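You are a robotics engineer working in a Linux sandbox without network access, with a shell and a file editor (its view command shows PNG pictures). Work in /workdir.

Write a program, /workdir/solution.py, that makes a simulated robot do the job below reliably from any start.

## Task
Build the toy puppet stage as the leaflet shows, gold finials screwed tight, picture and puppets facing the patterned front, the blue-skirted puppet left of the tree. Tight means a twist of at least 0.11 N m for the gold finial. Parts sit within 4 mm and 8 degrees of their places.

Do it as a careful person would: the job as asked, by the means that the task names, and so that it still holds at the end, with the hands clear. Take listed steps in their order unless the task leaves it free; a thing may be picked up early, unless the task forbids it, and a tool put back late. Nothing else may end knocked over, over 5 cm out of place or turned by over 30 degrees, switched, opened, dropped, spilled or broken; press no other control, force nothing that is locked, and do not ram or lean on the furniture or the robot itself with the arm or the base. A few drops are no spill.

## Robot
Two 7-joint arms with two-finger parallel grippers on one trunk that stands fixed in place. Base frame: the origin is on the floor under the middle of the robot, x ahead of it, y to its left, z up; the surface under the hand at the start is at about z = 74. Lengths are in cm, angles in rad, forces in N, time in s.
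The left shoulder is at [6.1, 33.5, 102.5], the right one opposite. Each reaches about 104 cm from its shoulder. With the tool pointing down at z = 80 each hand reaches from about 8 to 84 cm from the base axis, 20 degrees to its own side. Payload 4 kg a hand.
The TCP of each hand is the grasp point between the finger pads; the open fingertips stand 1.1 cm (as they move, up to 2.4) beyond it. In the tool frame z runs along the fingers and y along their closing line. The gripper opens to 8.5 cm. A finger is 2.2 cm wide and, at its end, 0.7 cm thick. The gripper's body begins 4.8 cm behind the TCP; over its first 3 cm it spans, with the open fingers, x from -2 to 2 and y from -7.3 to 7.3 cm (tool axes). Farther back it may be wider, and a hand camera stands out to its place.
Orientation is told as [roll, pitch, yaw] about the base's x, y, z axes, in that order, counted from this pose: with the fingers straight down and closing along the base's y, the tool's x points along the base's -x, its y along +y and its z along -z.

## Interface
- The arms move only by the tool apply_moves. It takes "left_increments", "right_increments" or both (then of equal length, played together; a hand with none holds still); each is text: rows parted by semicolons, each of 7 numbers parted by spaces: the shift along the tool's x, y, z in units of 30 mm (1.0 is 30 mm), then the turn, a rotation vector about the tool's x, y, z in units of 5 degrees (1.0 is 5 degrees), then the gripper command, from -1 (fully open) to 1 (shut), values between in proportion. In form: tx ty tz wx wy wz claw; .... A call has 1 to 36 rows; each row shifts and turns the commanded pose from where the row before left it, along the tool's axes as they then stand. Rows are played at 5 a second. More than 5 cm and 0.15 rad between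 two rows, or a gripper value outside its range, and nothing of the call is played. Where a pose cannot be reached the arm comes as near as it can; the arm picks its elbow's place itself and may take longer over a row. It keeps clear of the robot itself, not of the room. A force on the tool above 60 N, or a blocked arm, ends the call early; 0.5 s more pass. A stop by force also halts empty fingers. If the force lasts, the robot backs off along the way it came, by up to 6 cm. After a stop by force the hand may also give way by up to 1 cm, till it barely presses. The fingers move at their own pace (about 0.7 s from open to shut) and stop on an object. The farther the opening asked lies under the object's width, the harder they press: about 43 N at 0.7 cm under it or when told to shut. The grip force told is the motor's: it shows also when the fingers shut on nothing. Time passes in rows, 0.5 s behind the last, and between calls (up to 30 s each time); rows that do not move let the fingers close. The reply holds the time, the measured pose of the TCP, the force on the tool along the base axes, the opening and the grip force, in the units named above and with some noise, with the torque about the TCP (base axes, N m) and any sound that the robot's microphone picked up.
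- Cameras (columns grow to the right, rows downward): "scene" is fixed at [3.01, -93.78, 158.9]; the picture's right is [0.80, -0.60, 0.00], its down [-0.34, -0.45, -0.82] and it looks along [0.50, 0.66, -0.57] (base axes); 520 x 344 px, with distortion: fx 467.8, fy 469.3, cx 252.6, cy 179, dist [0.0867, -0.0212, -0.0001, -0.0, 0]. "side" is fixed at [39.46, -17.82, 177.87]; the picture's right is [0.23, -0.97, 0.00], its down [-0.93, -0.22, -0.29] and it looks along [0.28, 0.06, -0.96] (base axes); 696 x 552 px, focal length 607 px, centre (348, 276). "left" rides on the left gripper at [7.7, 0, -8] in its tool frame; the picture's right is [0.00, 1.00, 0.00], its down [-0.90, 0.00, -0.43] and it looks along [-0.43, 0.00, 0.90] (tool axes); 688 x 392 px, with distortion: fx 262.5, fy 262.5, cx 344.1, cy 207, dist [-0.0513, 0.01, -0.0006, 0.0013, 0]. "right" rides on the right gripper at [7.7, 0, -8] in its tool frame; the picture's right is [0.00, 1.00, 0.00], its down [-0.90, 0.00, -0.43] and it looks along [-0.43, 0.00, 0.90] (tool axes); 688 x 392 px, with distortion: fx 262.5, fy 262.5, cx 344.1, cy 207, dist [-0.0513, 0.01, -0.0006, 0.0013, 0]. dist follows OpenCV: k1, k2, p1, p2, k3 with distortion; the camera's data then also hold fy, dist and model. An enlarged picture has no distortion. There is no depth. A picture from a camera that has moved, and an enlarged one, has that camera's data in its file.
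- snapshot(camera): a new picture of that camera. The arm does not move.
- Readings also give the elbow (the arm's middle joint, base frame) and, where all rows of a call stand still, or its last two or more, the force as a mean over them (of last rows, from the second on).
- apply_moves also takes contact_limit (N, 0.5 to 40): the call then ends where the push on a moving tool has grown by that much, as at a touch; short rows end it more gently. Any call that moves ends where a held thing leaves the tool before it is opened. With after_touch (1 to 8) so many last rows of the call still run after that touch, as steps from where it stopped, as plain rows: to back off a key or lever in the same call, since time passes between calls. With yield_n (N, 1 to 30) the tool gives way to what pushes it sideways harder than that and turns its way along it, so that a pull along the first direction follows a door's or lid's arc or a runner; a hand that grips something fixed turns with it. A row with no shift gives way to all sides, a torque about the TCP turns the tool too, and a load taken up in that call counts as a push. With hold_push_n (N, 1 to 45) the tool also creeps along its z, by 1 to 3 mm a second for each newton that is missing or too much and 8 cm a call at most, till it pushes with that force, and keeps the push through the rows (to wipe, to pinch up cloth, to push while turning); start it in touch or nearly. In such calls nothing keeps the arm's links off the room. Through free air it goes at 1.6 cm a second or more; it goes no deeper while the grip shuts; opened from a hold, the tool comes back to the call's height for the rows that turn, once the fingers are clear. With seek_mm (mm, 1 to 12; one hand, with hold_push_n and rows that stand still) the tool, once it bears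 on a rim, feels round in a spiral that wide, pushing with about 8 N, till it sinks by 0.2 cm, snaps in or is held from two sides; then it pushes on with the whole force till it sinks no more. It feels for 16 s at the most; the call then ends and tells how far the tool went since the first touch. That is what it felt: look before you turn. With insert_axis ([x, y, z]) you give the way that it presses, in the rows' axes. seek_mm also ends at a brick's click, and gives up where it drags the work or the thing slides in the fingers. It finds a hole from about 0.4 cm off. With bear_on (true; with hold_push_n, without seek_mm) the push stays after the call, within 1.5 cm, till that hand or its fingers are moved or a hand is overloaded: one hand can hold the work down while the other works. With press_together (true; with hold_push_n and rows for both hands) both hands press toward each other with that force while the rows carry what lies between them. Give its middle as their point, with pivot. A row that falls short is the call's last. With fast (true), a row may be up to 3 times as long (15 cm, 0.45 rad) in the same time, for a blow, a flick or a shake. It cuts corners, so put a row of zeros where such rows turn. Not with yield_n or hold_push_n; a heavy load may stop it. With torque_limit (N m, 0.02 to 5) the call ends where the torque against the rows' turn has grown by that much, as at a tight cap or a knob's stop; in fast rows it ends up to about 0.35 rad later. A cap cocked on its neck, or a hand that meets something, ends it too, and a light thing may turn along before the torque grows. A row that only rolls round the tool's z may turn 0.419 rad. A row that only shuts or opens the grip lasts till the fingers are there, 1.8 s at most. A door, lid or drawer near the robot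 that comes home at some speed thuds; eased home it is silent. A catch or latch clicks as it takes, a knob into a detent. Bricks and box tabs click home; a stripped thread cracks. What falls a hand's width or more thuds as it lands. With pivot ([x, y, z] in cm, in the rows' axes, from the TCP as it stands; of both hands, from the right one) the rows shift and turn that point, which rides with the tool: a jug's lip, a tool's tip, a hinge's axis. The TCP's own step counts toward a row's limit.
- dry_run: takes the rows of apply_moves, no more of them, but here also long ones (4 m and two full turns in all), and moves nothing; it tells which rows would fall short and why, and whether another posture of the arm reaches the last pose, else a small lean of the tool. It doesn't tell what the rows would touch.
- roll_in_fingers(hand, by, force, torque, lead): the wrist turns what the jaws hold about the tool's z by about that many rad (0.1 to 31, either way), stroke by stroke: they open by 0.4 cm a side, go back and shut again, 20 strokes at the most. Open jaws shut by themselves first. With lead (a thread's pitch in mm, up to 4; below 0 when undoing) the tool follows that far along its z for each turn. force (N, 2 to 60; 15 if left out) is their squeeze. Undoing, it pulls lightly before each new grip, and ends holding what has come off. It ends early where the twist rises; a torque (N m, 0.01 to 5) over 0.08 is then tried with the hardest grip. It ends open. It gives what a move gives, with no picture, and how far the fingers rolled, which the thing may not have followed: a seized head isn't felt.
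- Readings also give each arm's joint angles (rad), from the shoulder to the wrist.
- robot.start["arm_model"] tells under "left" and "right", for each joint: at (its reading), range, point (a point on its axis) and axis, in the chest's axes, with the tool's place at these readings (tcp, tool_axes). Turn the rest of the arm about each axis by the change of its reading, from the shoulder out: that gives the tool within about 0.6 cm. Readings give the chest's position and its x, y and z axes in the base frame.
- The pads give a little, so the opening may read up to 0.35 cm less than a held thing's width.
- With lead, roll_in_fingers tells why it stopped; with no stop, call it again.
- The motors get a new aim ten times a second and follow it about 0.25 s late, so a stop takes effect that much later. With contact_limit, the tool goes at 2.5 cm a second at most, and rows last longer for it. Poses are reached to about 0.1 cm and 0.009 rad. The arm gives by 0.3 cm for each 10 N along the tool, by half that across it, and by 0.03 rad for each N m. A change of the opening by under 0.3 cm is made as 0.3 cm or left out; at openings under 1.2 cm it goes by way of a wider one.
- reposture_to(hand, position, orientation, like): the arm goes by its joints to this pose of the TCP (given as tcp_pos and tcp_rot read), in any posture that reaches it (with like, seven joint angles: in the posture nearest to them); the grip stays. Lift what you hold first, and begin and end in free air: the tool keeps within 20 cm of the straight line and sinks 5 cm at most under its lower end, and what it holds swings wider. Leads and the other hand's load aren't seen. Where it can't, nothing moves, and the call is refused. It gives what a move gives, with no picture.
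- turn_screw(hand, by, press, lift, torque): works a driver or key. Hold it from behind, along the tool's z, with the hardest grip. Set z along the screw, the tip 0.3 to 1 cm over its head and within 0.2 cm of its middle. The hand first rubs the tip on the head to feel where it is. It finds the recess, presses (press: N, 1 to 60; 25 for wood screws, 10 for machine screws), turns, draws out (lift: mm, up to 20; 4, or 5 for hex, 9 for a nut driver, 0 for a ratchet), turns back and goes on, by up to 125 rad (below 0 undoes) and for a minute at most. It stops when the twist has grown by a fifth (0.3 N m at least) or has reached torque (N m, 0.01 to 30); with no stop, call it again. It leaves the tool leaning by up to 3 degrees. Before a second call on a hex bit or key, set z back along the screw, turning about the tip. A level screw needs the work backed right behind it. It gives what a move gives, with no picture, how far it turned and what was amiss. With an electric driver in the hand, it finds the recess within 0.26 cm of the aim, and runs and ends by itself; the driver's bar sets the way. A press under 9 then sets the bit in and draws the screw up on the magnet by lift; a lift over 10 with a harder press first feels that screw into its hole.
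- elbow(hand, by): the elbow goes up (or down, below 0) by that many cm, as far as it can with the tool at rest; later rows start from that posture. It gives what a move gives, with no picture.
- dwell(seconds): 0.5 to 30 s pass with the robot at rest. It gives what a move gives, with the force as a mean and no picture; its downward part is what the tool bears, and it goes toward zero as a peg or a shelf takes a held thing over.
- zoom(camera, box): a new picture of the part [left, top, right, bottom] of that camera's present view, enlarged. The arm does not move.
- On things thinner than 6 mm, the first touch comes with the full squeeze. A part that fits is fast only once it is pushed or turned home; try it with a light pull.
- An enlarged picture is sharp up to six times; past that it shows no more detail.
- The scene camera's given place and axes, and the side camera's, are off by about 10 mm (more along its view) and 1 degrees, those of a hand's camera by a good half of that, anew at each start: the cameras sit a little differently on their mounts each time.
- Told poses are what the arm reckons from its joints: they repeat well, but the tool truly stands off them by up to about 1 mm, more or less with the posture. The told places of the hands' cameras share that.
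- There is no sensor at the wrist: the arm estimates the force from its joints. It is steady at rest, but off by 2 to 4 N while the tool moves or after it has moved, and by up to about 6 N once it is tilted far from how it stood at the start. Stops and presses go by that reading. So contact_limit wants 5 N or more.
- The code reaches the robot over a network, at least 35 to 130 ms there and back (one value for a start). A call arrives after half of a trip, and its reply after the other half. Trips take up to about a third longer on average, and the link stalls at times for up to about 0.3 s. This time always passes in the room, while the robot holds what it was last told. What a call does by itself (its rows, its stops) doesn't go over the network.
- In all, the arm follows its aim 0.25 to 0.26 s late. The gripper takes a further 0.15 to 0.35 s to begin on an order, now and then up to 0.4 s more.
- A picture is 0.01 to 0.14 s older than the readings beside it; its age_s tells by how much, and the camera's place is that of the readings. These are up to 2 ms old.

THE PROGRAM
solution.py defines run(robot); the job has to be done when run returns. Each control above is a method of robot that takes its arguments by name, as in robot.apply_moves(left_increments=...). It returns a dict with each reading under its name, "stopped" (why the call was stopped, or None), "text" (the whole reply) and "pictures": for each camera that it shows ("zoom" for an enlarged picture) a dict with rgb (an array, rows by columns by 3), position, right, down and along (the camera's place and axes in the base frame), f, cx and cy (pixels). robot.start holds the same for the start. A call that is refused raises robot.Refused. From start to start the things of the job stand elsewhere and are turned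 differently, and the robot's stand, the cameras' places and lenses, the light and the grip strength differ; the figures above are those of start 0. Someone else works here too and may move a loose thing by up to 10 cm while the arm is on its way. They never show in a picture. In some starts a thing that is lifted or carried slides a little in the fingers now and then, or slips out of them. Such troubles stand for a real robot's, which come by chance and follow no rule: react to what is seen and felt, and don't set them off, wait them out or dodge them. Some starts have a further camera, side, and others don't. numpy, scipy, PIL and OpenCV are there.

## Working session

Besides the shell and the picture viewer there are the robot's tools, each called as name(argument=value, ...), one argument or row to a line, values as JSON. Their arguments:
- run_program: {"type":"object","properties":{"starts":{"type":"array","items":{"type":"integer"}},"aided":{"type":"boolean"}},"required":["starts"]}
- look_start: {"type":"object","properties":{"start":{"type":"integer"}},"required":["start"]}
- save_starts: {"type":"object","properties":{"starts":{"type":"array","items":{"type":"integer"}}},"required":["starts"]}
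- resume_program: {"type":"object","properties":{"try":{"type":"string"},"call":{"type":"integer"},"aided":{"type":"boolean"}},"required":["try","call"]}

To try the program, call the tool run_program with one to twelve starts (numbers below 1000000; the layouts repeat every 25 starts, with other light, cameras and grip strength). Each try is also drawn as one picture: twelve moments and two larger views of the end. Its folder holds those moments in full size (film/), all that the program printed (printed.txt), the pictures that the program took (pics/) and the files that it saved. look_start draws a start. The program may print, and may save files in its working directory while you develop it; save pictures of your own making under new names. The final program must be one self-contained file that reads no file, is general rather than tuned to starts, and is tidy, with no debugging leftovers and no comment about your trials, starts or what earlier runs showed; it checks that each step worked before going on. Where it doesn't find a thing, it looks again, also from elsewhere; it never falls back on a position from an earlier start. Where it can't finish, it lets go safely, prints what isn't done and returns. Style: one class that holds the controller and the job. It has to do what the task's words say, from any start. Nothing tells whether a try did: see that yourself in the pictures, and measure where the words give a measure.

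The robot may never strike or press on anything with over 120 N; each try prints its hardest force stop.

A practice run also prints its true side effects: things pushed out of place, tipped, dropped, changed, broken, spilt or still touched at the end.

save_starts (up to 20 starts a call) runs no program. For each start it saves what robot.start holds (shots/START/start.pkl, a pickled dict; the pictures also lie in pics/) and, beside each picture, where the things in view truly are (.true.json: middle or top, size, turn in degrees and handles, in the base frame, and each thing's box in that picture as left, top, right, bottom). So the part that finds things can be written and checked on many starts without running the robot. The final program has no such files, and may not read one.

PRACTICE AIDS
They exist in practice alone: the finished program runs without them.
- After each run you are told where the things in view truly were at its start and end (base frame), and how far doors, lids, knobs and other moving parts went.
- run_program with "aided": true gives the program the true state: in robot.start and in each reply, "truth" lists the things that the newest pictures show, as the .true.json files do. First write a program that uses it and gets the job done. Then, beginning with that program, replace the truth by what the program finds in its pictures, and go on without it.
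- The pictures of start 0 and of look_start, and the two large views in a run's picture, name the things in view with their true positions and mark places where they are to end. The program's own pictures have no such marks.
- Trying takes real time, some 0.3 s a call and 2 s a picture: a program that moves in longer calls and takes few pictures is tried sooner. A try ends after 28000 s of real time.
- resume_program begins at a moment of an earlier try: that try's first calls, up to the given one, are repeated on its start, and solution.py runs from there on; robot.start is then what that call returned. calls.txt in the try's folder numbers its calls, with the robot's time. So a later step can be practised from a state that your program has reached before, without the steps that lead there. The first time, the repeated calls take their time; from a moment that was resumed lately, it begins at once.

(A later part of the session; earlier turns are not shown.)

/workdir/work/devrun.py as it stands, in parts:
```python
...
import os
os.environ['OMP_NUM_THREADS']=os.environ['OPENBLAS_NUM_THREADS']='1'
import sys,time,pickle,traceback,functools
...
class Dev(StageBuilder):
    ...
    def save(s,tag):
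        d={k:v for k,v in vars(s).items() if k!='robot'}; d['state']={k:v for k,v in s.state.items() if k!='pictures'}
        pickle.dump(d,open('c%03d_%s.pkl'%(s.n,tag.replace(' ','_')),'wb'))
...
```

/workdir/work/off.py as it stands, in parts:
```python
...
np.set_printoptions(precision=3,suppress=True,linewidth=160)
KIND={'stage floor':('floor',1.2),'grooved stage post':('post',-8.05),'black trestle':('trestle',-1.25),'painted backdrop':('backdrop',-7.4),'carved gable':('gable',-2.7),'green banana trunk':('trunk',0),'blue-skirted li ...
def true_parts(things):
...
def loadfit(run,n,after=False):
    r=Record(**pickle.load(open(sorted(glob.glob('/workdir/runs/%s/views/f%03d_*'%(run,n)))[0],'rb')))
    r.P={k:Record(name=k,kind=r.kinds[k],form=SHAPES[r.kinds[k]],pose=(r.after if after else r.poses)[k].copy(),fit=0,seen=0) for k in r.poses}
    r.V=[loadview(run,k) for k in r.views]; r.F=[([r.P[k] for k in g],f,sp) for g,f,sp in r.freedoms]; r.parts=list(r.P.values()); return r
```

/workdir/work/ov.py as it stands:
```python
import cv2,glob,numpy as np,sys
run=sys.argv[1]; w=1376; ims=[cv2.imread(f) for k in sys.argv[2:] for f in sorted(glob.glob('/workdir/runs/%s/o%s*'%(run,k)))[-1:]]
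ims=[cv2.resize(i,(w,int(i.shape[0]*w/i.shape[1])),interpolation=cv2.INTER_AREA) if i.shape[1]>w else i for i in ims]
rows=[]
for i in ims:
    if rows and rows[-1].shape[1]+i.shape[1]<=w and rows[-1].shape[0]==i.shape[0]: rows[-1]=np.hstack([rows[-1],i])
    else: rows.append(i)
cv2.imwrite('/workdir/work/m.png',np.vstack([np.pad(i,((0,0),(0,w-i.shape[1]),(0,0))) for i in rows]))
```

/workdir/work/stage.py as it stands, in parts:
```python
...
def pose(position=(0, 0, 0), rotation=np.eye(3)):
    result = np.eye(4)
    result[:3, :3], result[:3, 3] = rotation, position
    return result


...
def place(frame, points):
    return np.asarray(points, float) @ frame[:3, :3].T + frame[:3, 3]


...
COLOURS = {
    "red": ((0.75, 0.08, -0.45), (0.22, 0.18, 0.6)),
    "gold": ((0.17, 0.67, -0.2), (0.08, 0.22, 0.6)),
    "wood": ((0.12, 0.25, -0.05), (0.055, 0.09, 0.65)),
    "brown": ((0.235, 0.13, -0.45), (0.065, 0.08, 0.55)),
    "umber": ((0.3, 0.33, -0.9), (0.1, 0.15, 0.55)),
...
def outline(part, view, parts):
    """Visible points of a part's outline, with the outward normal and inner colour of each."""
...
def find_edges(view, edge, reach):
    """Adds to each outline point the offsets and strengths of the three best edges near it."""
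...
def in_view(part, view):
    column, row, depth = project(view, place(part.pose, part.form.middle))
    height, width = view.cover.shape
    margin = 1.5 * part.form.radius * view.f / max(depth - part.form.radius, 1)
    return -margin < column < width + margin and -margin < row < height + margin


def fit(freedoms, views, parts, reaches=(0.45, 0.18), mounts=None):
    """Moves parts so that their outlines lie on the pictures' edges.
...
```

```bash
cd /workdir/runs; awk '$1>=535 && $1<=612' 026_start4/log.txt | grep -v "trial/\|floor:" | cut -c1-175 | head -60
```

```text
536  662.7      > apply_moves stopped in row 8 (left hand): touch [] ('left', [1.0, 0.4, 0.7])
540  662.7     fit/measure left finial: fit 0.69 seen 28 moved [-0.    0.02 -0.1 ] [ 0.1  0.  -0. ] err [-0.07 -0.    0.05] yaw -71 tilt 1/0
540  662.7     fit/measure left post: fit 0.57 seen 10 moved [ 0.01 -0.05 -0.  ] [0.6 0.  0.1] err [-0.09 -0.12  0.12] yaw 1 tilt 1/0
540  662.7    measure left left finial tips-mouths [[-0.0, 0.15, -0.06]] part [ 4.2  12.41 17.73] [  0.8  -0.3 119.9] force [1.0, 0.4, 0.7]
546  665.5     fit/measure left finial: fit 0.70 seen 28 moved [ 0.03 -0.03  0.13] [-0.   0.1 -0.1] err [-0.08 -0.05  0.16] yaw -71 tilt 0/1
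546  665.5     fit/measure left post: fit 0.55 seen 10 moved [-0.02  0.01 -0.01] [-0.3 -0.1  0.2] err [-0.08 -0.    0.12] yaw 0 tilt 0/0
546  665.5    measure left left finial tips-mouths [[0.05, -0.29, 0.45]] part [ 4.23 12.29 18.25] [  0.3   0.1 120. ] force [-0.3, -0.6, -1.4]
554  671.6     fit/measure left finial: fit 0.68 seen 28 moved [-0.    0.   -0.06] [-0.1 -0.  -0. ] err [-0.02 -0.    0.1 ] yaw -71 tilt 0/1
554  671.6     fit/measure left post: fit 0.54 seen 9 moved [-0.03 -0.13  0.  ] [ 1.  -0.1 -0.3] err [-0.01 -0.13  0.02] yaw 0 tilt 1/0
554  671.6    measure left left finial tips-mouths [[-0.05, 0.35, -0.62]] part [ 4.16 12.62 17.17] [  0.4   0.3 119.9] force [-0.3, -1.1, -1.1]
554  671.6   lower left left finial
560  675.2     fit/measure left finial: fit 0.70 seen 28 moved [-0.02  0.01 -0.05] [0.8 0.4 0. ] err [-0.05 -0.02  0.06] yaw -71 tilt 1/1
560  675.2     fit/measure left post: fit 0.51 seen 8 moved [ 0.02 -0.14 -0.  ] [ 1.  -0.2 -0.5] err [-0.09 -0.18  0.02] yaw -0 tilt 2/1
560  675.2    measure left left finial tips-mouths [[0.05, 0.36, -0.76]] part [ 4.24 12.32 17.03] [  0.9  -0.4 120.1] force [-0.3, 3.1, 4.3]
560  675.2   release left
561  677.5    set_jaws left 3.90 -> 3.92 [0.2, -1.7, -1.3]
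563  680.3    TRUTH gold finial [74.0, 0.5, 94.9] -89.0 1
563  680.3    TRUTH gold finial [69.7, -24.2, 94.4] 123.0 0
566  680.3    fit/check left finial: fit 0.71 seen 33 moved [-0.04  0.08  0.  ] [0.7 0.6 1.2] err [ 0.01 -0.04  0.06] yaw -69 tilt 2/1
566  680.3    fit/check left post: fit 0.57 seen 16 moved [-0.13 -0.    0.02] [ 0.1 -0.8  1.3] err [-0.12 -0.18  0.04] yaw 1 tilt 2/1
570  680.3    fit/check left finial: fit 0.70 seen 33 moved [-0.   -0.01  0.  ] [0.2 0.8 0.6] err [ 0.01 -0.05  0.06] yaw -10 tilt 2/1
570  680.3    fit/check left post: fit 0.47 seen 12 moved [-0.18 -0.22  0.08] [ 1.7 -1.3  1.1] err [-0.14 -0.16  0.11] yaw 1 tilt 2/1
570  680.3  TROUBLE the left finial does not sit in its place check<install<build
570  680.3  recover left finial
570  680.3  install left finial
570  680.3   pick left finial
570  680.3    choose_grip left finial left cost 3.1 at [-0.9  0.   3. ] z [ 0.5   0.   -0.87] x [-0.9  0.  -0.5]
572  685.2    guesses left finial 1.51 0.72 (74.0 0.5 15)
572  685.2    fit/spot left finial: fit 0.69 seen 9 moved [-0.01 -0.01  0.  ] [-0.  -0.   0.5] err [0.05 0.01 0.07] yaw 14 tilt 2/1
574  687.2    guesses left finial 1.49 0.69 (74.1 0.5 65)
574  687.2    fit/spot left finial: fit 0.65 seen 8 moved [-0.03 -0.02  0.01] [-0.  -0.   0.2] err [0.09 0.01 0.08] yaw 65 tilt 2/1
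591  718.8    set_jaws left 0.00 -> 0.00 [-1.7, -0.5, -1.4]
592  720.3    set_jaws left 4.90 -> 4.90 [-1.6, -0.5, -1.1]
592  720.3  TROUBLE the fingers did not close on the left finial pick<install<build
592  720.3  recover left finial
593  725.4  install left finial
593  725.4   pick left finial
593  725.4    choose_grip left finial right cost 2.9 at [-0.9  0.   3. ] z [ 0.5   0.   -0.87] x [ 0.9 -0.   0.5]
593  725.4    park left
596  731.2    guesses left finial 1.64 0.73 (74.0 0.7 9)
596  731.2    fit/spot left finial: fit 0.66 seen 8 moved [ 0. -0. -0.] [ 0.  -0.  -0.5] err [0.03 0.13 0.08] yaw 7 tilt 2/1
598  734.5    guesses left finial 1.66 0.76 (73.9 0.7 -19)
598  734.5    fit/spot left finial: fit 0.72 seen 8 moved [ 0.   -0.01  0.  ] [-0.  0. -0.] err [-0.04  0.19  0.09] yaw -20 tilt 2/1
608  750.4       > apply_moves stopped in row 1 (right hand): the held thing left the tool [] ('right', [-0.4, -0.2, -1.8])
608  750.4    set_jaws right 0.00 -> 0.00 [-0.4, -0.2, -1.8]
609  751.9    set_jaws right 4.90 -> 4.93 [-1.1, 0.1, -1.5]
609  751.9  TROUBLE the fingers did not close on the left finial pick<install<build
609  751.9  end: cpu 68 s, real 1496 s, mem 233 MB
```

```bash
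cd /workdir/runs; awk '$1>=565 && $1<=640' 026_start6/log.txt | grep -v "trial/\|floor:" | cut -c1-175 | head -50
```

```text
565  899.5     fit/measure right trestle: fit 0.68 seen 36 moved [ 0.01  0.02 -0.02] [ 0.1  0.  -0. ] err [-0.17  0.03  0.06] yaw 1 tilt 0/2
565  899.5    measure left right trestle tips-mouths [[-0.02, 0.08, -1.62]] part [-3.81 -9.12  0.08] [0.  0.3 0. ] force [0.6, 2.3, 5.6]
565  899.5   release left
566  902.0    set_jaws left 2.80 -> 2.81 [2.0, -0.8, 2.0]
568  904.8    TRUTH black trestle [62.3, -19.5, 77.6] -100.0 0
570  904.8    fit/check right trestle: fit 0.68 seen 78 moved [ 0.01 -0.05 -0.15] [ 0.1 -0.1 -0.2] err [-0.16 -0.02  0.  ] yaw 1 tilt 0/0
570  904.8   check left right trestle sunk [1.78]off (array([-0.01,  0.02, -0.08]), array([ 0.2,  0.3, -0.2]))
570  904.8  install left trestle
570  904.8   pick left trestle
570  904.8    choose_grip left trestle left cost 2.8 at [0.  0.  3.1] z [ 0.  0. -1.] x [-1.  0.  0.]
574  915.7    fit/spot post holder: fit 0.87 seen 90 moved [-0.21  0.1   0.03] [ 0.   0.  -0.2] err [-0.15 -0.14  0.11] yaw -1 tilt 0/0
574  915.7    fit/spot left trestle: fit 0.64 seen 42 moved [-0.04  0.    0.07] [ 1.9  2.8 -0.2] err [-0.37 -0.    0.22] yaw -1 tilt 4/0
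577  917.9    fit/spot post holder: fit 0.86 seen 76 moved [-0.01  0.02  0.02] [-0.  -0.   0.1] err [-0.16 -0.13  0.13] yaw -1 tilt 0/0
577  917.9    fit/spot left trestle: fit 0.65 seen 42 moved [ 0.02 -0.01  0.03] [0.2 0.3 0.3] err [-0.35 -0.02  0.25] yaw -0 tilt 4/0
582  925.4    set_jaws left 0.00 -> 1.41 [-1.2, 0.3, 0.1]
588  943.4    watch right az -90 el 15 d 40
591  948.3    watch right az -134 el 29 d 40
593  948.3    fit/measure left trestle: fit 0.71 seen 123 moved [ 0.38 -0.02  0.11] [ 0.1 -4.8  1.4] err [-0.06 -0.16  0.24] yaw 2 tilt 5/4
593  948.3   measure left left trestle tips-mouths [[0.46, 0.36, 3.21]] part [-3.48  9.53  4.91] [ 0.7 -4.7  1.8] force [1.0, 1.3, 0.5]
593  948.3   enter left left trestle
600  958.5     watch right az -90 el 29 d 40
602  958.5     fit/measure left trestle: fit 0.67 seen 124 moved [-0.03  0.04  0.  ] [ 0.1  0.6 -0.1] err [-0.08 -0.08  0.19] yaw 1 tilt 1/1
602  958.5    measure left left trestle tips-mouths [[-0.13, -0.06, 0.45]] part [-3.91  9.14  2.15] [ 0.1  0.7 -0.3] force [-0.1, 0.0, 0.8]
606  964.8      > apply_moves stopped in row 7 (left hand): touch [] ('left', [0.8, 2.7, 0.2])
609  964.8     fit/measure left trestle: fit 0.66 seen 72 moved [0.   0.01 0.  ] [ 0.   0.2 -0.1] err [-0.12 -0.09  0.17] yaw 1 tilt 1/1
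609  964.8    measure left left trestle tips-mouths [[0.0, 0.07, -0.06]] part [-3.77  9.26  1.63] [ 0.2  1.  -0.4] force [0.8, 2.7, 0.2]
615  973.1     watch right az -135 el 14 d 40
617  973.1     fit/measure left trestle: fit 0.64 seen 132 moved [ 0.02  0.07 -0.06] [-0.9 -0.1  1.4] err [-0.04 -0.04  0.08] yaw 3 tilt 1/1
617  973.1    measure left left trestle tips-mouths [[-0.07, -0.04, 0.37]] part [-3.87  9.19  2.07] [-1.   0.2  1.5] force [1.2, 0.2, -0.6]
621  979.9      > apply_moves stopped in row 8 (left hand): touch [] ('left', [2.1, 1.8, 1.4])
624  979.9     fit/measure left trestle: fit 0.62 seen 77 moved [-0.01 -0.01 -0.02] [ 0.1 -0.2  0.2] err [-0.02 -0.05  0.13] yaw 3 tilt 1/0
624  979.9    measure left left trestle tips-mouths [[-0.01, -0.01, 0.03]] part [-3.81  9.19  1.73] [-0.1 -0.3  0.5] force [2.1, 1.8, 1.4]
630  988.2     watch right az -90 el 29 d 40
632  988.2     fit/measure left trestle: fit 0.63 seen 131 moved [-0.01  0.01  0.  ] [-0.2  0.2  0.3] err [-0.06 -0.04  0.11] yaw 3 tilt 0/0
632  988.2    measure left left trestle tips-mouths [[-0.0, 0.01, 0.4]] part [-3.79  9.21  2.1 ] [-0.2  0.3  0.2] force [1.3, 0.2, -0.3]
634  992.2      > apply_moves stopped in row 7 (left hand): touch [] ('left', [0.4, 0.6, 2.4])
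637  992.2     fit/measure left trestle: fit 0.64 seen 74 moved [ 0.01 -0.01  0.05] [0.  0.1 0. ] err [-0.07 -0.    0.1 ] yaw 3 tilt 0/0
637  992.2    measure left left trestle tips-mouths [[0.1, -0.05, 0.08]] part [-3.69  9.16  1.78] [-0.2  0.4  0.1] force [0.4, 0.6, 2.4]
```

```bash
cd /workdir/runs; awk '$1>=480 && $1<=640' 026_start8/log.txt | grep  "stroke\|TRUTH\|TROUBLE\|check\|spot" | cut -c1-175 | head -60
```

```text
483  451.3    TRUTH gold finial [69.7, -24.1, 94.9] -90.0 0
486  451.3    fit/check right finial: fit 0.77 seen 34 moved [-0.06 -0.07 -0.01] [1.  1.2 1.3] err [-0.07  0.05  0.09] yaw 82 tilt 1/0
486  451.3    fit/check floor: fit 0.44 seen 46 moved [ 0.   -0.01 -0.  ] [ 0.  -0.1 -0.2] err [-0.18 -0.02  0.04] yaw -0 tilt 1/0
486  451.3    fit/check right post: fit 0.67 seen 17 moved [-0.04 -0.04 -0.02] [ 0.1 -0.1  0.3] err [-0.1   0.02 -0.07] yaw 0 tilt 1/0
486  451.3   check right right finial sunk [0.54]off (array([-0.11,  0.06,  0.58]), array([ 0.2,  0.7, -0. ]))
486  451.3    choose_stroke right finial right n 31 z [ 0.  0. -1.]
490  462.5    fit/spot floor: fit 0.87 seen 39 moved [-0.02  0.03 -0.  ] [ 0.1 -0.  -0.1] err [-0.21  0.    0.03] yaw -0 tilt 1/0
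490  462.5    fit/spot right finial: fit 0.71 seen 16 moved [-0.08 -0.07 -0.01] [ 0.5 -0.2  0. ] err [-0.15 -0.02  0.08] yaw -9 tilt 1/0
493  464.5    fit/spot floor: fit 0.87 seen 34 moved [0.03 0.04 0.  ] [ 0. -0. -0.] err [-0.17  0.05  0.04] yaw -0 tilt 1/0
493  464.5    fit/spot right finial: fit 0.66 seen 12 moved [ 0.03  0.01 -0.  ] [ 0.2  0.1 -0. ] err [-0.12 -0.02  0.08] yaw -9 tilt 2/0
500  481.0    stroke right right finial 0.010 force [-1.5, -0.4, 1.6] torque [0.0, -0.17, 0.07]
504  498.5    stroke right right finial 0.010 force [-1.2, -0.8, 0.6] torque [-0.06, -0.05, 0.04]
508  516.0    stroke right right finial 0.010 force [-1.4, -0.1, 0.0] torque [0.04, -0.01, 0.08]
512  533.5    stroke right right finial -0.010 force [-1.2, -0.2, 1.3] torque [-0.17, 0.0, 0.0]
516  551.4    stroke right right finial 0.070 force [-1.0, -0.6, 1.6] torque [-0.12, -0.04, 0.04]
520  562.4    stroke right right finial 0.010 force [-0.8, 1.2, 1.9] torque [-0.41, -0.23, 0.07]
523  573.2    stroke right right finial -0.009 force [-3.0, -0.3, -0.4] torque [-0.15, -0.48, 0.03]
527  591.4    stroke right right finial 0.280 force [-1.6, -0.4, 0.4] torque [-0.02, 0.02, -0.21]
531  602.2    stroke right right finial -0.010 force [-1.0, -1.1, 0.4] torque [0.08, -0.04, 0.08]
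534  613.3    stroke right right finial 0.030 force [-2.1, 1.0, 0.6] torque [-0.41, -0.21, 0.14]
538  630.8    stroke right right finial 0.040 force [-1.7, 0.4, 0.2] torque [-0.23, -0.11, 0.09]
542  647.6    stroke right right finial 0.080 force [-2.3, 1.7, -0.7] torque [-0.38, -0.39, -0.02]
546  658.8    stroke right right finial 0.010 force [-0.9, 0.8, -0.3] torque [-0.29, -0.06, 0.13]
549  669.5    stroke right right finial 0.150 force [-0.4, -0.5, -0.7] torque [0.0, 0.04, -0.12]
553  680.7    stroke right right finial 0.030 force [-0.1, -0.4, -1.1] torque [-0.13, 0.03, 0.14]
556  691.5    stroke right right finial 0.110 force [-1.7, -0.4, 0.4] torque [0.04, -0.16, 0.05]
560  704.2    stroke right right finial 0.009 force [0.1, 0.3, -1.2] torque [-0.25, 0.12, -0.03]
563  714.9    stroke right right finial 0.140 force [-1.6, 0.8, -0.4] torque [-0.15, -0.35, -0.13]
567  726.1    stroke right right finial 0.100 force [-1.3, 0.2, -1.1] torque [-0.12, -0.28, 0.06]
570  737.0    stroke right right finial 0.090 force [-1.4, 0.6, -0.8] torque [-0.19, 0.0, -0.1]
574  748.5    stroke right right finial 0.120 force [-1.8, -0.3, -0.6] torque [-0.03, -0.32, -0.07]
577  759.1    stroke right right finial 0.070 force [-2.5, 0.4, -0.4] torque [-0.22, -0.29, -0.17]
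581  770.1    stroke right right finial -0.010 force [-0.7, -1.5, -0.5] torque [0.04, 0.08, 0.08]
584  781.0    stroke right right finial 0.031 force [0.1, -1.1, -0.7] torque [0.18, 0.22, -0.04]
588  798.6    stroke right right finial 0.090 force [-1.6, 0.0, -1.7] torque [-0.02, -0.17, 0.08]
592  810.4    stroke right right finial 0.053 force [0.8, -1.1, -0.7] torque [-0.09, 0.23, 0.15]
595  821.2    stroke right right finial -0.060 force [-2.0, -2.0, -0.2] torque [0.05, -0.12, -0.06]
596  827.9  TROUBLE the right finial does not get tight screw<install<build
597  832.6    choose_stroke right finial right n 31 z [ 0.  0. -1.]
599  834.4    TRUTH gold finial [69.5, -24.1, 94.4] -133.0 0
600  834.4    fit/spot floor: fit 0.86 seen 38 moved [-0.12  0.1  -0.02] [-0.1 -0.1 -0.4] err [-0.2   0.15  0.01] yaw 0 tilt 0/0
600  834.4    fit/spot right finial: fit 0.69 seen 17 moved [-0.29  0.15 -0.02] [-0.5 -0.4 -0.5] err [-0.2   0.14  0.56] yaw 33 tilt 1/0
603  836.5    fit/spot floor: fit 0.86 seen 35 moved [ 0.07 -0.02 -0.01] [-0.  -0.  -0.1] err [-0.12  0.13 -0.  ] yaw 0 tilt 0/0
603  836.5    fit/spot right finial: fit 0.61 seen 12 moved [ 0.03  0.02 -0.01] [-0.3 -0.1 -0.2] err [-0.17  0.16  0.55] yaw 33 tilt 1/0
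610  852.6    stroke right right finial 0.020 force [-1.4, 0.3, -0.8] torque [-0.12, -0.15, 0.05]
614  869.6    stroke right right finial 0.110 force [-1.4, -1.1, -0.6] torque [0.08, -0.09, 0.11]
618  881.2    stroke right right finial 0.200 force [-1.0, -0.5, -1.3] torque [-0.1, -0.02, -0.05]
623  885.0     fit/check right finial: fit 0.70 seen 17 moved [ 0.09 -0.14  0.03] [-0.5 -0.7 -0.1] err [-0.09  0.03  0.08] yaw 36 tilt 1/0
623  885.0     fit/check floor: fit 0.34 seen 1 moved [-0.02  0.01 -0.  ] [-0.  -0.  -0.1] err [-0.14  0.14 -0.  ] yaw -0 tilt 0/0
623  885.0     fit/check right post: fit 0.65 seen 6 moved [ 0.01 -0.07  0.  ] [ 0.5  0.3 -2.4] err [-0.11  0.09 -0.09] yaw 2 tilt 0/0
623  885.0    check right right finial sunk [1.03]off (array([ 0.05, -0.12,  0.09]), array([-0.6, -1. , -0. ]))
625  888.7    fit/spot left finial: fit 0.68 seen 8 moved [0. 0. 0.] [ 0.  -0.  -0.1] err [ 0.09 -0.04 -0.04] yaw -86 tilt 0/0
627  891.8    fit/spot left finial: fit 0.69 seen 8 moved [-0. -0.  0.] [-0.  -0.  -0.2] err [ 0.09 -0.05 -0.04] yaw 71 tilt 0/0
```

```bash
cd /workdir/work; python ov.py 026_start6 577 632; awk '$1>=380 && $1<=500' ../runs/026_start6/log.txt | grep  "stroke\|TRUTH\|TROUBLE\|check " | cut -c1-150 | tail -32; tail -30 ../runs/026_start1/printed.txt | cut -c1-600
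```

```text
380  509.9    stroke right right finial -0.050 force [-1.8, -1.9, -0.5] torque [0.35, -0.28, -0.24]
384  527.2    stroke right right finial 0.060 force [-0.6, 0.2, -0.9] torque [0.0, -0.16, -0.21]
388  539.4    stroke right right finial 0.050 force [1.3, -0.5, -0.8] torque [0.06, 0.16, -0.13]
391  549.9    stroke right right finial -0.000 force [-2.7, -1.6, 0.9] torque [0.25, -0.55, -0.24]
395  567.2    stroke right right finial -0.070 force [-2.8, 0.8, -1.5] torque [-0.1, -0.47, -0.07]
399  584.5    stroke right right finial 0.020 force [-2.0, -0.3, -1.3] torque [0.07, -0.41, -0.22]
403  601.8    stroke right right finial 0.060 force [-2.0, -1.1, -1.6] torque [0.17, -0.46, -0.18]
407  613.6    stroke right right finial 0.070 force [-2.2, -1.4, -0.1] torque [0.17, -0.46, -0.22]
410  624.0    stroke right right finial 0.110 force [-0.9, -0.8, -0.4] torque [0.21, -0.18, -0.12]
414  635.9    stroke right right finial 0.230 force [-2.2, -0.4, -1.0] torque [0.01, -0.28, -0.16]
419  639.8     fit/check right finial: fit 0.70 seen 17 moved [-0.07 -0.01  0.13] [-0.2 -0.1  0.3] err [-0.07 -0.01  0.15] yaw -34 tilt 0/0
419  639.8     fit/check floor: fit 0.26 seen 1 moved [-0.01  0.07 -0.  ] [-0.1  0.  -0.1] err [-0.05  0.13  0.11] yaw -0 tilt 0/0
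419  639.8     fit/check right post: fit 0.66 seen 9 moved [-0.05  0.06  0.01] [ 0.  -0.2 -1.5] err [-0.16  0.07 -0.01] yaw 3 tilt 0/0
419  639.8    check right right finial sunk [1.04]off (array([-0.12, -0.22,  0.13]), array([-0.2, -0.5, -0. ]))
456  686.6    TRUTH gold finial [73.8, 0.6, 94.9] -7.0 0
456  686.6    TRUTH gold finial [69.6, -24.1, 94.4] -65.0 0
459  686.6    fit/check left finial: fit 0.73 seen 33 moved [0.08 0.03 0.02] [0.  0.5 0.5] err [-0.13 -0.11  0.2 ] yaw 28 tilt 1/0
459  686.6    fit/check floor: fit 0.79 seen 11 moved [ 0.01 -0.02 -0.01] [ 0.1 -0.  -0.1] err [-0.12 -0.08  0.12] yaw -0 tilt 0/0
459  686.6    fit/check left post: fit 0.63 seen 16 moved [ 0.05 -0.01  0.01] [-0.2 -0.2  0.3] err [-0.27 -0.18  0.02] yaw 4 tilt 1/0
459  686.6   check left left finial sunk [0.61]off (array([ 0.01, -0.07,  0.58]), array([ 0.6,  0.5, -0. ]))
459  686.6    choose_stroke left finial left n 16 z [ 0.5   0.   -0.87]
472  709.5    stroke left left finial 0.040 force [-1.5, 0.0, 1.9] torque [0.31, -0.14, 0.41]
476  721.0    stroke left left finial -0.002 force [0.2, 1.0, 0.8] torque [0.01, 0.04, 0.16]
480  731.9    stroke left left finial 0.130 force [0.5, 0.7, 1.6] torque [0.16, 0.0, 0.06]
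484  740.6    stroke left left finial 0.122 force [0.5, 0.1, 1.7] torque [-0.1, 0.18, 0.16]
487  748.0    stroke left left finial 0.013 force [-1.9, 1.5, 2.0] torque [-0.06, -0.23, 0.32]
491  759.3    stroke left left finial 0.020 force [0.3, 0.3, 2.5] torque [0.12, 0.18, 0.21]
495  770.6    stroke left left finial 0.001 force [0.2, 1.4, 1.7] torque [0.13, 0.08, 0.21]
499  781.7    stroke left left finial -0.048 force [-0.7, 2.0, 2.7] torque [0.03, 0.03, 0.22]
```

View /workdir/work/m.png

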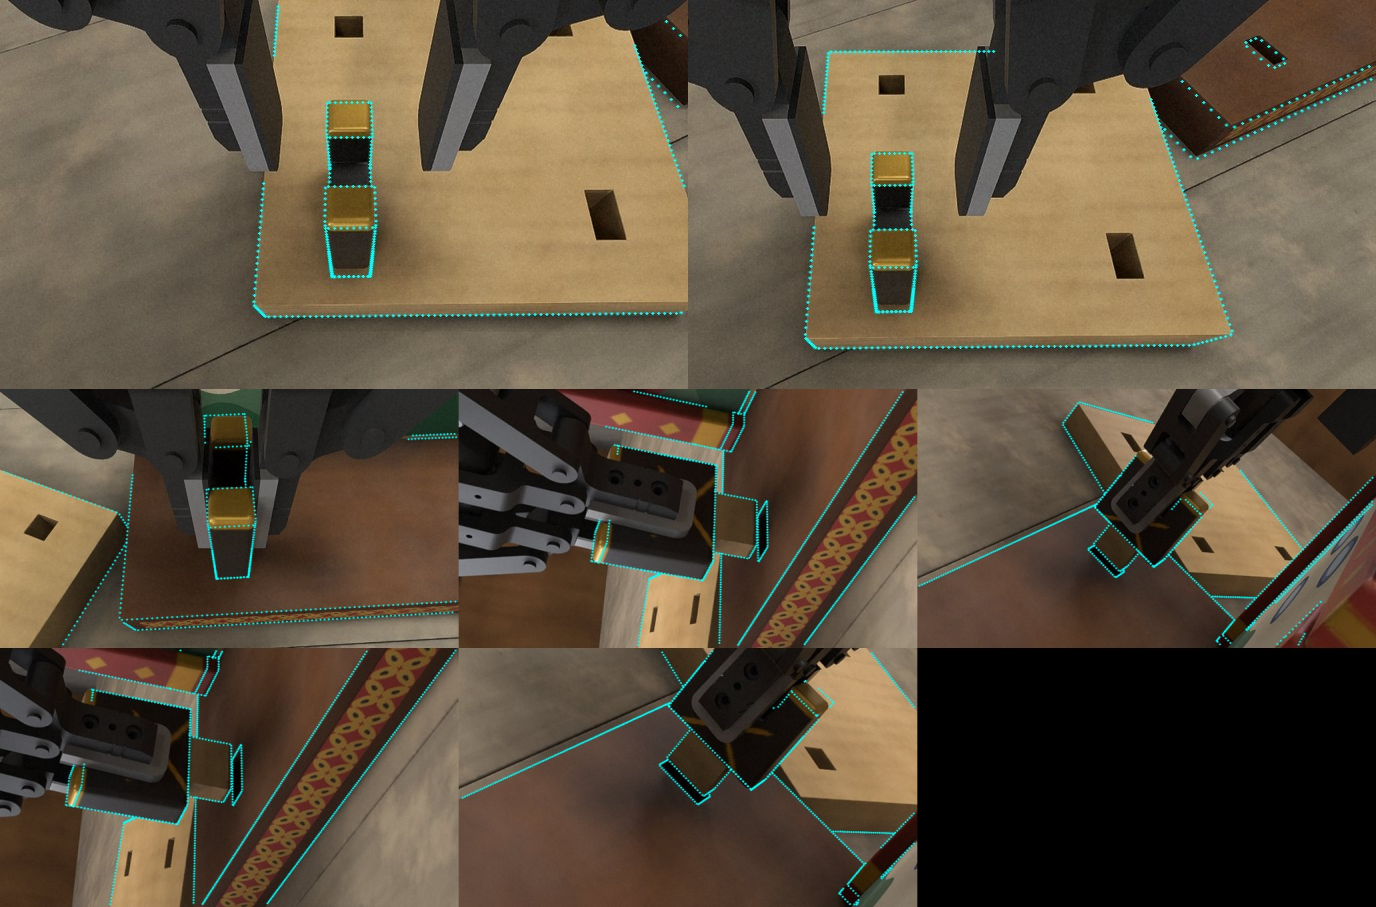

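```bash
cd /workdir/work; awk '$1>=500 && $1<=545' ../runs/026_start6/log.txt | grep  "stroke\|TRUTH\|TROUBLE\|check " | cut -c1-150 | tail -32; for s in 1 5; do echo; awk '/choose_stroke left/{f=1} /install right trestle/{f=0} f' ../runs/026_start$s/log.txt | grep  "stroke\|TRUTH\|TROUBLE\|check " | cut -c1-120; done; cat ../runs/026_start1/printed.txt | cut -c1-600; head -5 ../runs/026_start1/calls.txt
```

```text
503  793.1    stroke left left finial 0.062 force [-0.9, 0.6, 1.7] torque [0.08, -0.1, 0.23]
507  802.0    stroke left left finial 0.009 force [1.7, 0.2, 0.7] torque [0.02, 0.27, 0.13]
510  809.2    stroke left left finial -0.028 force [-0.1, 2.0, 0.9] torque [-0.09, -0.01, 0.17]
514  820.5    stroke left left finial 0.027 force [-2.2, -0.5, 0.9] torque [0.15, -0.28, 0.29]
518  832.0    stroke left left finial 0.001 force [-0.5, 1.4, 3.2] torque [0.15, -0.02, 0.27]
522  843.2    stroke left left finial 0.099 force [0.5, 0.6, 0.7] torque [0.06, -0.06, 0.19]
526  852.1    stroke left left finial 0.157 force [2.0, -0.1, 1.6] torque [-0.05, 0.39, 0.13]
531  856.2     fit/check left finial: fit 0.70 seen 16 moved [0.05 0.03 0.08] [ 0.5 -0.9  0.4] err [-0.04 -0.21  0.09] yaw 90 tilt 1/0
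531  856.2     fit/check floor: fit 0.73 seen 9 moved [0.03 0.01 0.  ] [-0.   0.   0.1] err [-0.15 -0.24  0.13] yaw -0 tilt 0/0
531  856.2     fit/check left post: fit 0.49 seen 4 moved [ 0.08  0.   -0.  ] [ 0.1  0.1 -1.5] err [-0.14 -0.36  0.02] yaw 6 tilt 1/0
531  856.2    check left left finial sunk [1.03]off (array([ 0.08, -0.02,  0.16]), array([ 0.8, -1.1, -0. ]))

687  843.4    choose_stroke left finial left n 16 z [ 0.5   0.   -0.87]
701  866.9    stroke left left finial 0.079 force [-0.2, -0.5, 0.7] torque [0.23, 0.04, 0.02]
705  875.7    stroke left left finial 0.090 force [-1.8, 0.0, 1.8] torque [-0.03, -0.16, -0.03]
708  883.0    stroke left left finial 0.021 force [-1.1, -1.0, 1.2] torque [0.2, -0.1, 0.07]
712  893.9    stroke left left finial 0.030 force [-0.3, -0.8, 1.1] torque [0.12, 0.07, 0.08]
716  904.8    stroke left left finial -0.050 force [-0.5, -0.1, -0.1] torque [-0.05, -0.01, 0.16]
720  915.6    stroke left left finial 0.006 force [-0.6, 0.3, 0.4] torque [-0.01, 0.05, 0.03]
724  926.5    stroke left left finial 0.010 force [-1.3, -0.8, 1.3] torque [0.27, 0.04, 0.1]
728  937.4    stroke left left finial 0.029 force [-0.5, -0.1, 1.1] torque [0.15, 0.0, 0.16]
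732  948.5    stroke left left finial -0.112 force [-0.5, -0.1, 0.8] torque [0.21, -0.04, 0.14]
736  959.6    stroke left left finial -0.156 force [-1.0, -0.3, 0.8] torque [0.07, 0.02, 0.22]
740  970.5    stroke left left finial -0.020 force [-0.9, 0.0, 0.3] torque [-0.05, 0.05, 0.12]
744  981.7    stroke left left finial -0.009 force [-1.4, -0.8, 0.4] torque [0.3, -0.1, 0.31]
748  992.6    stroke left left finial 0.076 force [-0.8, -0.9, 1.0] torque [0.16, 0.07, 0.09]
752 1001.4    stroke left left finial 0.078 force [-1.7, 0.2, 1.6] torque [0.17, -0.3, 0.02]
755 1008.3    stroke left left finial 0.001 force [-0.8, -0.6, 1.1] torque [0.18, 0.13, 0.17]
759 1019.2    stroke left left finial -0.017 force [-0.9, -0.3, -0.5] torque [0.09, -0.03, 0.05]
763 1030.2    stroke left left finial -0.048 force [-1.3, -0.9, -0.2] torque [0.15, -0.01, 0.14]
767 1041.1    stroke left left finial 0.145 force [0.0, -0.8, 0.1] torque [0.13, 0.08, 0.08]
771 1049.9    stroke left left finial 0.202 force [-0.7, -1.4, 1.3] torque [0.25, -0.1, -0.02]
776 1053.6     fit/check left finial: fit 0.71 seen 16 moved [ 0.01 -0.04  0.04] [ 2.4  0.3 -0.4] err [ 0.14  0.01 -0.07
776 1053.6     fit/check floor: fit 0.68 seen 8 moved [-0.05  0.01 -0.01] [-0.  -0.1  0.1] err [-0.09  0.01 -0.11] yaw -
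776 1053.6     fit/check left post: fit 0.61 seen 6 moved [0.01 0.09 0.  ] [-0.3  0.1 -1.8] err [ 0.1   0.1  -0.23] yaw 
776 1053.6    check left left finial sunk [1.04]off (array([0.04, 0.12, 0.13]), array([ 2.4,  0.5, -0. ]))

535  654.9    choose_stroke left finial left n 16 z [ 0.5   0.   -0.87]
548  677.4    stroke left left finial -0.001 force [0.5, 0.3, 1.6] torque [-0.06, 0.02, 0.03]
552  688.2    stroke left left finial 0.106 force [1.3, 1.6, 1.1] torque [-0.13, 0.19, -0.16]
556  696.4    stroke left left finial 0.020 force [0.7, 0.5, 1.4] torque [0.03, 0.02, -0.01]
559  703.4    stroke left left finial 0.110 force [2.9, 1.3, 1.1] torque [-0.04, 0.25, -0.2]
563  711.4    stroke left left finial -0.327 force [1.4, 0.1, 1.7] torque [-0.06, 0.19, 0.22]
566  718.7    stroke left left finial 0.034 force [1.4, 0.9, 0.4] torque [-0.14, 0.06, -0.11]
570  729.5    stroke left left finial -0.047 force [1.8, 0.4, 1.1] torque [0.03, 0.16, -0.01]
574  740.6    stroke left left finial 0.027 force [1.7, 0.3, -0.4] torque [-0.06, 0.04, -0.1]
578  751.6    stroke left left finial 0.100 force [1.4, 1.1, 1.0] torque [-0.09, -0.01, -0.12]
582  760.3    stroke left left finial -0.002 force [0.2, 0.0, 3.4] torque [0.02, 0.21, 0.12]
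585  767.4    stroke left left finial -0.065 force [1.4, 0.3, 0.7] torque [-0.05, 0.03, -0.09]
589  778.2    stroke left left finial -0.186 force [1.7, 1.1, 1.0] torque [-0.07, 0.11, -0.12]
593  789.0    stroke left left finial -0.025 force [1.7, 0.1, -0.1] torque [0.02, 0.05, -0.07]
597  800.0    stroke left left finial 0.182 force [2.4, 0.0, -0.1] torque [-0.06, 0.2, -0.25]
601  808.7    stroke left left finial 0.018 force [3.1, 2.2, 1.7] torque [-0.33, 0.27, 0.07]
604  815.8    stroke left left finial -0.014 force [2.5, 0.8, 1.2] torque [-0.08, 0.17, -0.2]
608  826.6    stroke left left finial -0.084 force [1.7, 0.2, 0.9] torque [0.02, 0.19, -0.09]
612  837.8    stroke left left finial 0.009 force [1.6, -1.4, 0.0] torque [0.08, 0.06, -0.13]
616  848.8    stroke left left finial -0.030 force [1.1, 0.5, 0.3] torque [-0.09, 0.05, 0.0]
620  859.6    stroke left left finial 0.195 force [2.7, 1.1, 0.7] torque [-0.09, 0.2, -0.26]
624  869.1    stroke left left finial -0.063 force [2.3, -0.2, 2.5] torque [-0.01, 0.25, 0.27]
627  876.2    stroke left left finial 0.002 force [1.6, -0.2, -0.4] torque [-0.01, 0.23, -0.03]
631  887.2    stroke left left finial 0.049 force [1.6, 0.3, -0.1] torque [-0.06, 0.05, -0.06]
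635  898.0    stroke left left finial 0.095 force [1.6, 0.8, 2.0] torque [-0.03, -0.01, -0.03]
639  906.8    stroke left left finial 0.127 force [2.1, -0.4, 1.5] torque [0.04, 0.32, 0.12]
642  913.8    stroke left left finial 0.071 force [1.8, 1.0, 1.7] torque [0.04, 0.15, -0.05]
646  921.8    stroke left left finial 0.264 force [0.8, 0.7, 1.5] torque [-0.15, 0.01, 0.15]
649  925.6     TRUTH gold finial [73.8, 0.7, 94.4] -22.0 0
651  925.6     fit/check left finial: fit 0.68 seen 16 moved [0.11 0.07 0.02] [ 1.   0.3 -0.2] err [-0.02  0.14 -0.03] y
651  925.6     fit/check floor: fit 0.74 seen 9 moved [ 0.02 -0.    0.  ] [-0.   0.  -0.1] err [-0.09  0.1  -0.11] yaw -
651  925.6     fit/check left post: fit 0.35 seen 4 moved [ 0.13 -0.01 -0.  ] [-0.1  0.   0.2] err [-0.15 -0.02 -0.08] y
656  929.6     fit/check left finial: fit 0.71 seen 33 moved [ 0.24  0.13 -0.62] [ 0.6  0.5 -0. ] err [ 0.13  0.17 -0.16
656  929.6     fit/check floor: fit 0.73 seen 9 moved [0.09 0.04 0.01] [-0.3 -0.  -0.2] err [-0.    0.14 -0.08] yaw -1 t
656  929.6     fit/check left post: fit 0.67 seen 10 moved [ 0.19  0.01 -0.05] [-0.1 -0.  -2.4] err [ 0.08  0.16 -0.09] 
656  929.6    check left left finial sunk [1.28]off (array([ 0.11,  0.05, -0.08]), array([0.8, 0.7, 0. ]))
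1 2.0 s apply_moves
2 3.8 s apply_moves
3 3.8 s zoom
4 4.0 s zoom
5 5.1 s zoom
```

```bash
cd /workdir/work; cat > resid.py <<'E'
"""per-edge residuals of a kind's model over saved fits"""
import os; os.environ['OMP_NUM_THREADS']=os.environ['OPENBLAS_NUM_THREADS']='1'
from off import *
import collections,random
def records(kind,n,runs='026_*',who='measure',tag=None):
    out=[]
    for f in sorted(glob.glob('/workdir/runs/%s/o*_%s_*%s*.jpg'%(runs,who,tag or kind))):
        run=f.split('/')[-2]; k=int(os.path.basename(f)[1:].split('_')[0]); out.append((run,k))
    random.Random(1).shuffle(out); return out[:n]
def collect(kind,recs,minf=900,refit=True):
    rows=[]
    for run,k in recs:
        try: r=loadfit(run,k,True)
        except Exception as e: continue
        for p in r.parts:
            if p.kind!=kind or not any(p in g for g,_,_ in r.F): continue
            for v in r.V:
                if v.f<minf or not in_view(p,v): continue
                q=Record(**vars(p)); others=[o for o in r.parts if o is not p]; w=Record(**vars(v))
                if refit:
                    fit([([q],pose(place(q.pose,q.form.middle),q.pose[:3,:3]),(.15,.15,.15,.004,.004,.01))],[w],others+[q],(.2,.12))
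                    if q.seen<4 or q.fit<.4: continue
                e=outline(q,w,others+[q])
                if not len(e.points): continue
                find_edges(w,e,.2); ok=e.strength[:,0]>.3
                L=place(inv(q.pose),e.points); N=e.normal@q.pose[:3,:3]
                rows.append(np.c_[L,N,e.offset[:,0],e.colour,e.length][ok])
    return np.vstack(rows)
def report(R,key,least=40):
    G=collections.defaultdict(list)
    for r in R:
        k=key(r)
        if k is not None: G[k].append(r[6])
    for k in sorted(G):
        if len(G[k])>=least: print(k,len(G[k]),np.percentile(G[k],[25,50,75]).round(3))
E
cat > t.py <<'E'
from resid import *
R=np.vstack([collect('post',records('post',14,tag=t)) for t in('post','gable','backdrop')]); np.save('R_post.npy',R)
C=list(COLOURS)
def key(r):
    x,y,z,nx,ny,nz=r[:6]; c=C[int(r[7])]
    if abs(nz)>.5: return ('z',c,round(z*5)/5,int(np.sign(nz)),'stud' if max(abs(x),abs(y))<.3 else '')
    if abs(abs(x)-.32)<.03 and y>.9: return ('groove',c,0,0,'')
    return ('side',c,int(z//3*3),0,'%.1f'%max(abs(x),abs(y)))
report(R,key)
E
time python t.py
```

```text
('groove', 'red', 0, 0, '') 5290 [-0.005  0.014  0.071]
('side', 'gold', 0, 0, '1.0') 504 [-0.028 -0.011  0.006]
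('side', 'gold', 12, 0, '1.0') 1634 [-0.038 -0.024  0.008]
('side', 'gold', 15, 0, '0.2') 3797 [-0.041 -0.008  0.023]
('side', 'red', 0, 0, '1.0') 830 [-0.024 -0.014  0.01 ]
('side', 'red', 3, 0, '1.0') 906 [-0.023 -0.019 -0.011]
('side', 'red', 6, 0, '1.0') 1393 [-0.018 -0.01   0.001]
('side', 'red', 9, 0, '1.0') 2949 [-0.017 -0.006  0.007]
('side', 'red', 12, 0, '1.0') 3124 [-0.039 -0.017  0.007]
('side', 'wood', -3, 0, '0.6') 366 [-0.001  0.011  0.015]
('z', 'gold', 0.6, -1, '') 183 [-0.123 -0.088 -0.056]
('z', 'gold', 13.2, -1, '') 774 [0.001 0.035 0.076]
('z', 'gold', 15.0, -1, 'stud') 730 [-0.13  -0.075 -0.051]
('z', 'gold', 17.8, 1, 'stud') 570 [-0.004  0.023  0.057]
('z', 'red', 0.0, -1, '') 420 [0.013 0.026 0.045]
('z', 'red', 14.8, -1, '') 48 [-0.065  0.047  0.114]
('z', 'red', 15.0, -1, '') 74 [-0.037  0.042  0.106]
('z', 'red', 15.0, 1, '') 1584 [-0.023 -0.003  0.02 ]
('z', 'wood', -1.8, -1, '') 113 [-0.017 -0.005  0.006]
('z', 'wood', -1.6, -1, '') 53 [-0.019 -0.     0.017]
real	0m4.025s
user	0m3.670s
sys	0m0.330s
```

```bash
cd /workdir/work; cat > t.py <<'E'
from resid import *
C=list(COLOURS)
def key(r):
    x,y,z,nx,ny,nz=r[:6]; c=C[int(r[7])]; n=np.array([nx*np.sign(x),ny*np.sign(y),nz]); a=np.abs(n).argmax()
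    return ('xyz'[a]+('+' if n[a]>0 else '-'),c,'%.1f'%(abs(x),abs(y),z)[a] )
for kind in('gable','finial','trestle'):
    print(kind); R=collect(kind,records(kind,40),minf=600); report(R,key,150 if kind!='finial' else 300)
E
time python t.py; python - <<'E'
import json
for t in json.load(open('/workdir/shots/0/pics/000_side.true.json'))['things']: print({k:v for k,v in t.items() if k not in('box',)})
E
```

```text
gable
('x+', 'red', '1.0') 1066 [-0.008 -0.003  0.001]
('y+', 'gold', '8.6') 464 [0.029 0.062 0.109]
('y+', 'red', '12.2') 203 [0.09  0.13  0.141]
('y+', 'red', '13.7') 2690 [-0.012 -0.006  0.001]
('y-', 'red', '12.8') 229 [-0.089 -0.046  0.005]
('z+', 'gold', '1.6') 328 [0.115 0.132 0.146]
('z+', 'gold', '1.7') 216 [0.095 0.123 0.14 ]
('z+', 'gold', '1.8') 239 [0.055 0.073 0.093]
('z+', 'gold', '1.9') 252 [-0.029  0.005  0.034]
('z+', 'gold', '2.2') 191 [0.033 0.043 0.061]
('z+', 'gold', '2.3') 245 [0.009 0.034 0.041]
('z+', 'gold', '2.7') 164 [-0.005  0.025  0.037]
('z+', 'red', '1.6') 9118 [-0.012 -0.005  0.001]
('z-', 'gold', '1.6') 3884 [-0.038 -0.02  -0.005]
('z-', 'red', '0.0') 12316 [-0.004  0.     0.004]
('z-', 'red', '1.6') 1211 [0.06  0.095 0.145]
finial
('x+', 'gold', '0.9') 347 [-0.052 -0.014  0.021]
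('x+', 'gold', '1.0') 662 [-0.042 -0.     0.034]
('x+', 'gold', '1.1') 662 [-0.03  -0.003  0.016]
('x+', 'gold', '1.2') 1211 [-0.038 -0.004  0.023]
('y+', 'gold', '0.9') 470 [-0.054 -0.003  0.012]
('y+', 'gold', '1.0') 766 [-0.031 -0.001  0.028]
('y+', 'gold', '1.1') 691 [-0.023  0.002  0.024]
('y+', 'gold', '1.2') 1306 [-0.031  0.     0.014]
('z+', 'gold', '2.9') 311 [-0.086 -0.036 -0.019]
('z-', 'gold', '0.0') 412 [-0.112 -0.035  0.002]
trestle
('x+', 'black', '2.2') 7534 [-0.028 -0.012 -0.002]
('x+', 'gold', '2.2') 420 [-0.037 -0.011  0.025]
('x+', 'wood', '1.0') 1891 [-0.045  0.013  0.023]
('x-', 'black', '1.0') 159 [0.008 0.043 0.09 ]
('x-', 'gold', '1.0') 321 [-0.065  0.001  0.018]
('y+', 'black', '0.7') 544 [-0.018 -0.005  0.005]
('z+', 'gold', '4.2') 1095 [-0.142 -0.038 -0.008]
('z-', 'black', '0.0') 2002 [-0.057 -0.011  0.005]
('z-', 'gold', '3.9') 1544 [-0.126  0.128  0.164]
('z-', 'wood', '-1.7') 1611 [-0.106 -0.007  0.024]
{'name': 'stage floor', 'centre': [67.5, -11.0, 75.2], 'size': [29.6, 14.0, 2.4], 'yaw': -99.0, 'tilt': 0, 'foot_top_z': [74.0, 76.4]}
{'name': 'grooved stage post', 'centre': [82.1, 26.4, 84.2], 'size': [2.0, 2.0, 19.5], 'yaw': -86.0, 'tilt': 0, 'foot_top_z': [74.5, 94.0]}
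{'name': 'black trestle', 'centre': [72.1, 25.8, 77.4], 'size': [1.4, 4.4, 5.9], 'yaw': -86.0, 'tilt': 0, 'foot_top_z': [74.5, 80.4]}
{'name': 'grooved stage post', 'centre': [82.7, 16.4, 84.2], 'size': [2.0, 2.0, 19.5], 'yaw': 94.0, 'tilt': 0, 'foot_top_z': [74.5, 94.0]}
{'name': 'black trestle', 'centre': [72.7, 15.8, 77.4], 'size': [1.4, 4.4, 5.9], 'yaw': -86.0, 'tilt': 0, 'foot_top_z': [74.5, 80.4]}
{'name': 'painted backdrop', 'centre': [73.1, -47.1, 81.8], 'size': [24.1, 0.5, 14.8], 'yaw': -101.0, 'tilt': 0, 'foot_top_z': [74.4, 89.2]}
{'name': 'carved gable', 'centre': [54.9, -4.1, 76.7], 'size': [27.4, 2.0, 5.4], 'yaw': -99.0, 'tilt': 0, 'foot_top_z': [74.0, 79.4]}
{'name': 'green banana trunk', 'centre': [49.6, -32.6, 75.4], 'size': [19.8, 3.3, 2.8], 'yaw': -107.0, 'tilt': 0, 'foot_top_z': [74.0, 76.8]}
{'name': 'blue-skirted little puppet', 'centre': [61.1, -52.9, 79.7], 'size': [3.5, 3.0, 10.6], 'yaw': -101.0, 'tilt': 0, 'foot_top_z': [74.4, 85.0]}
{'name': 'leaf-shaped tree', 'centre': [64.4, -36.2, 80.0], 'size': [5.6, 0.6, 11.2], 'yaw': -101.0, 'tilt': 0, 'foot_top_z': [74.4, 85.6]}
{'name': 'red-faced little puppet', 'centre': [62.6, -44.5, 79.7], 'size': [3.5, 2.8, 10.6], 'yaw': -101.0, 'tilt': 0, 'foot_top_z': [74.4, 85.0]}
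{'name': 'gold finial', 'centre': [54.9, 29.1, 75.5], 'size': [2.6, 2.6, 2.9], 'yaw': -133.0, 'tilt': 0, 'foot_top_z': [74.0, 76.9]}
{'name': 'gold finial', 'centre': [60.1, 14.7, 75.5], 'size': [2.6, 2.6, 2.9], 'yaw': -102.0, 'tilt': 0, 'foot_top_z': [74.0, 76.9]}
real	0m8.481s
user	0m8.216s
sys	0m0.314s
```

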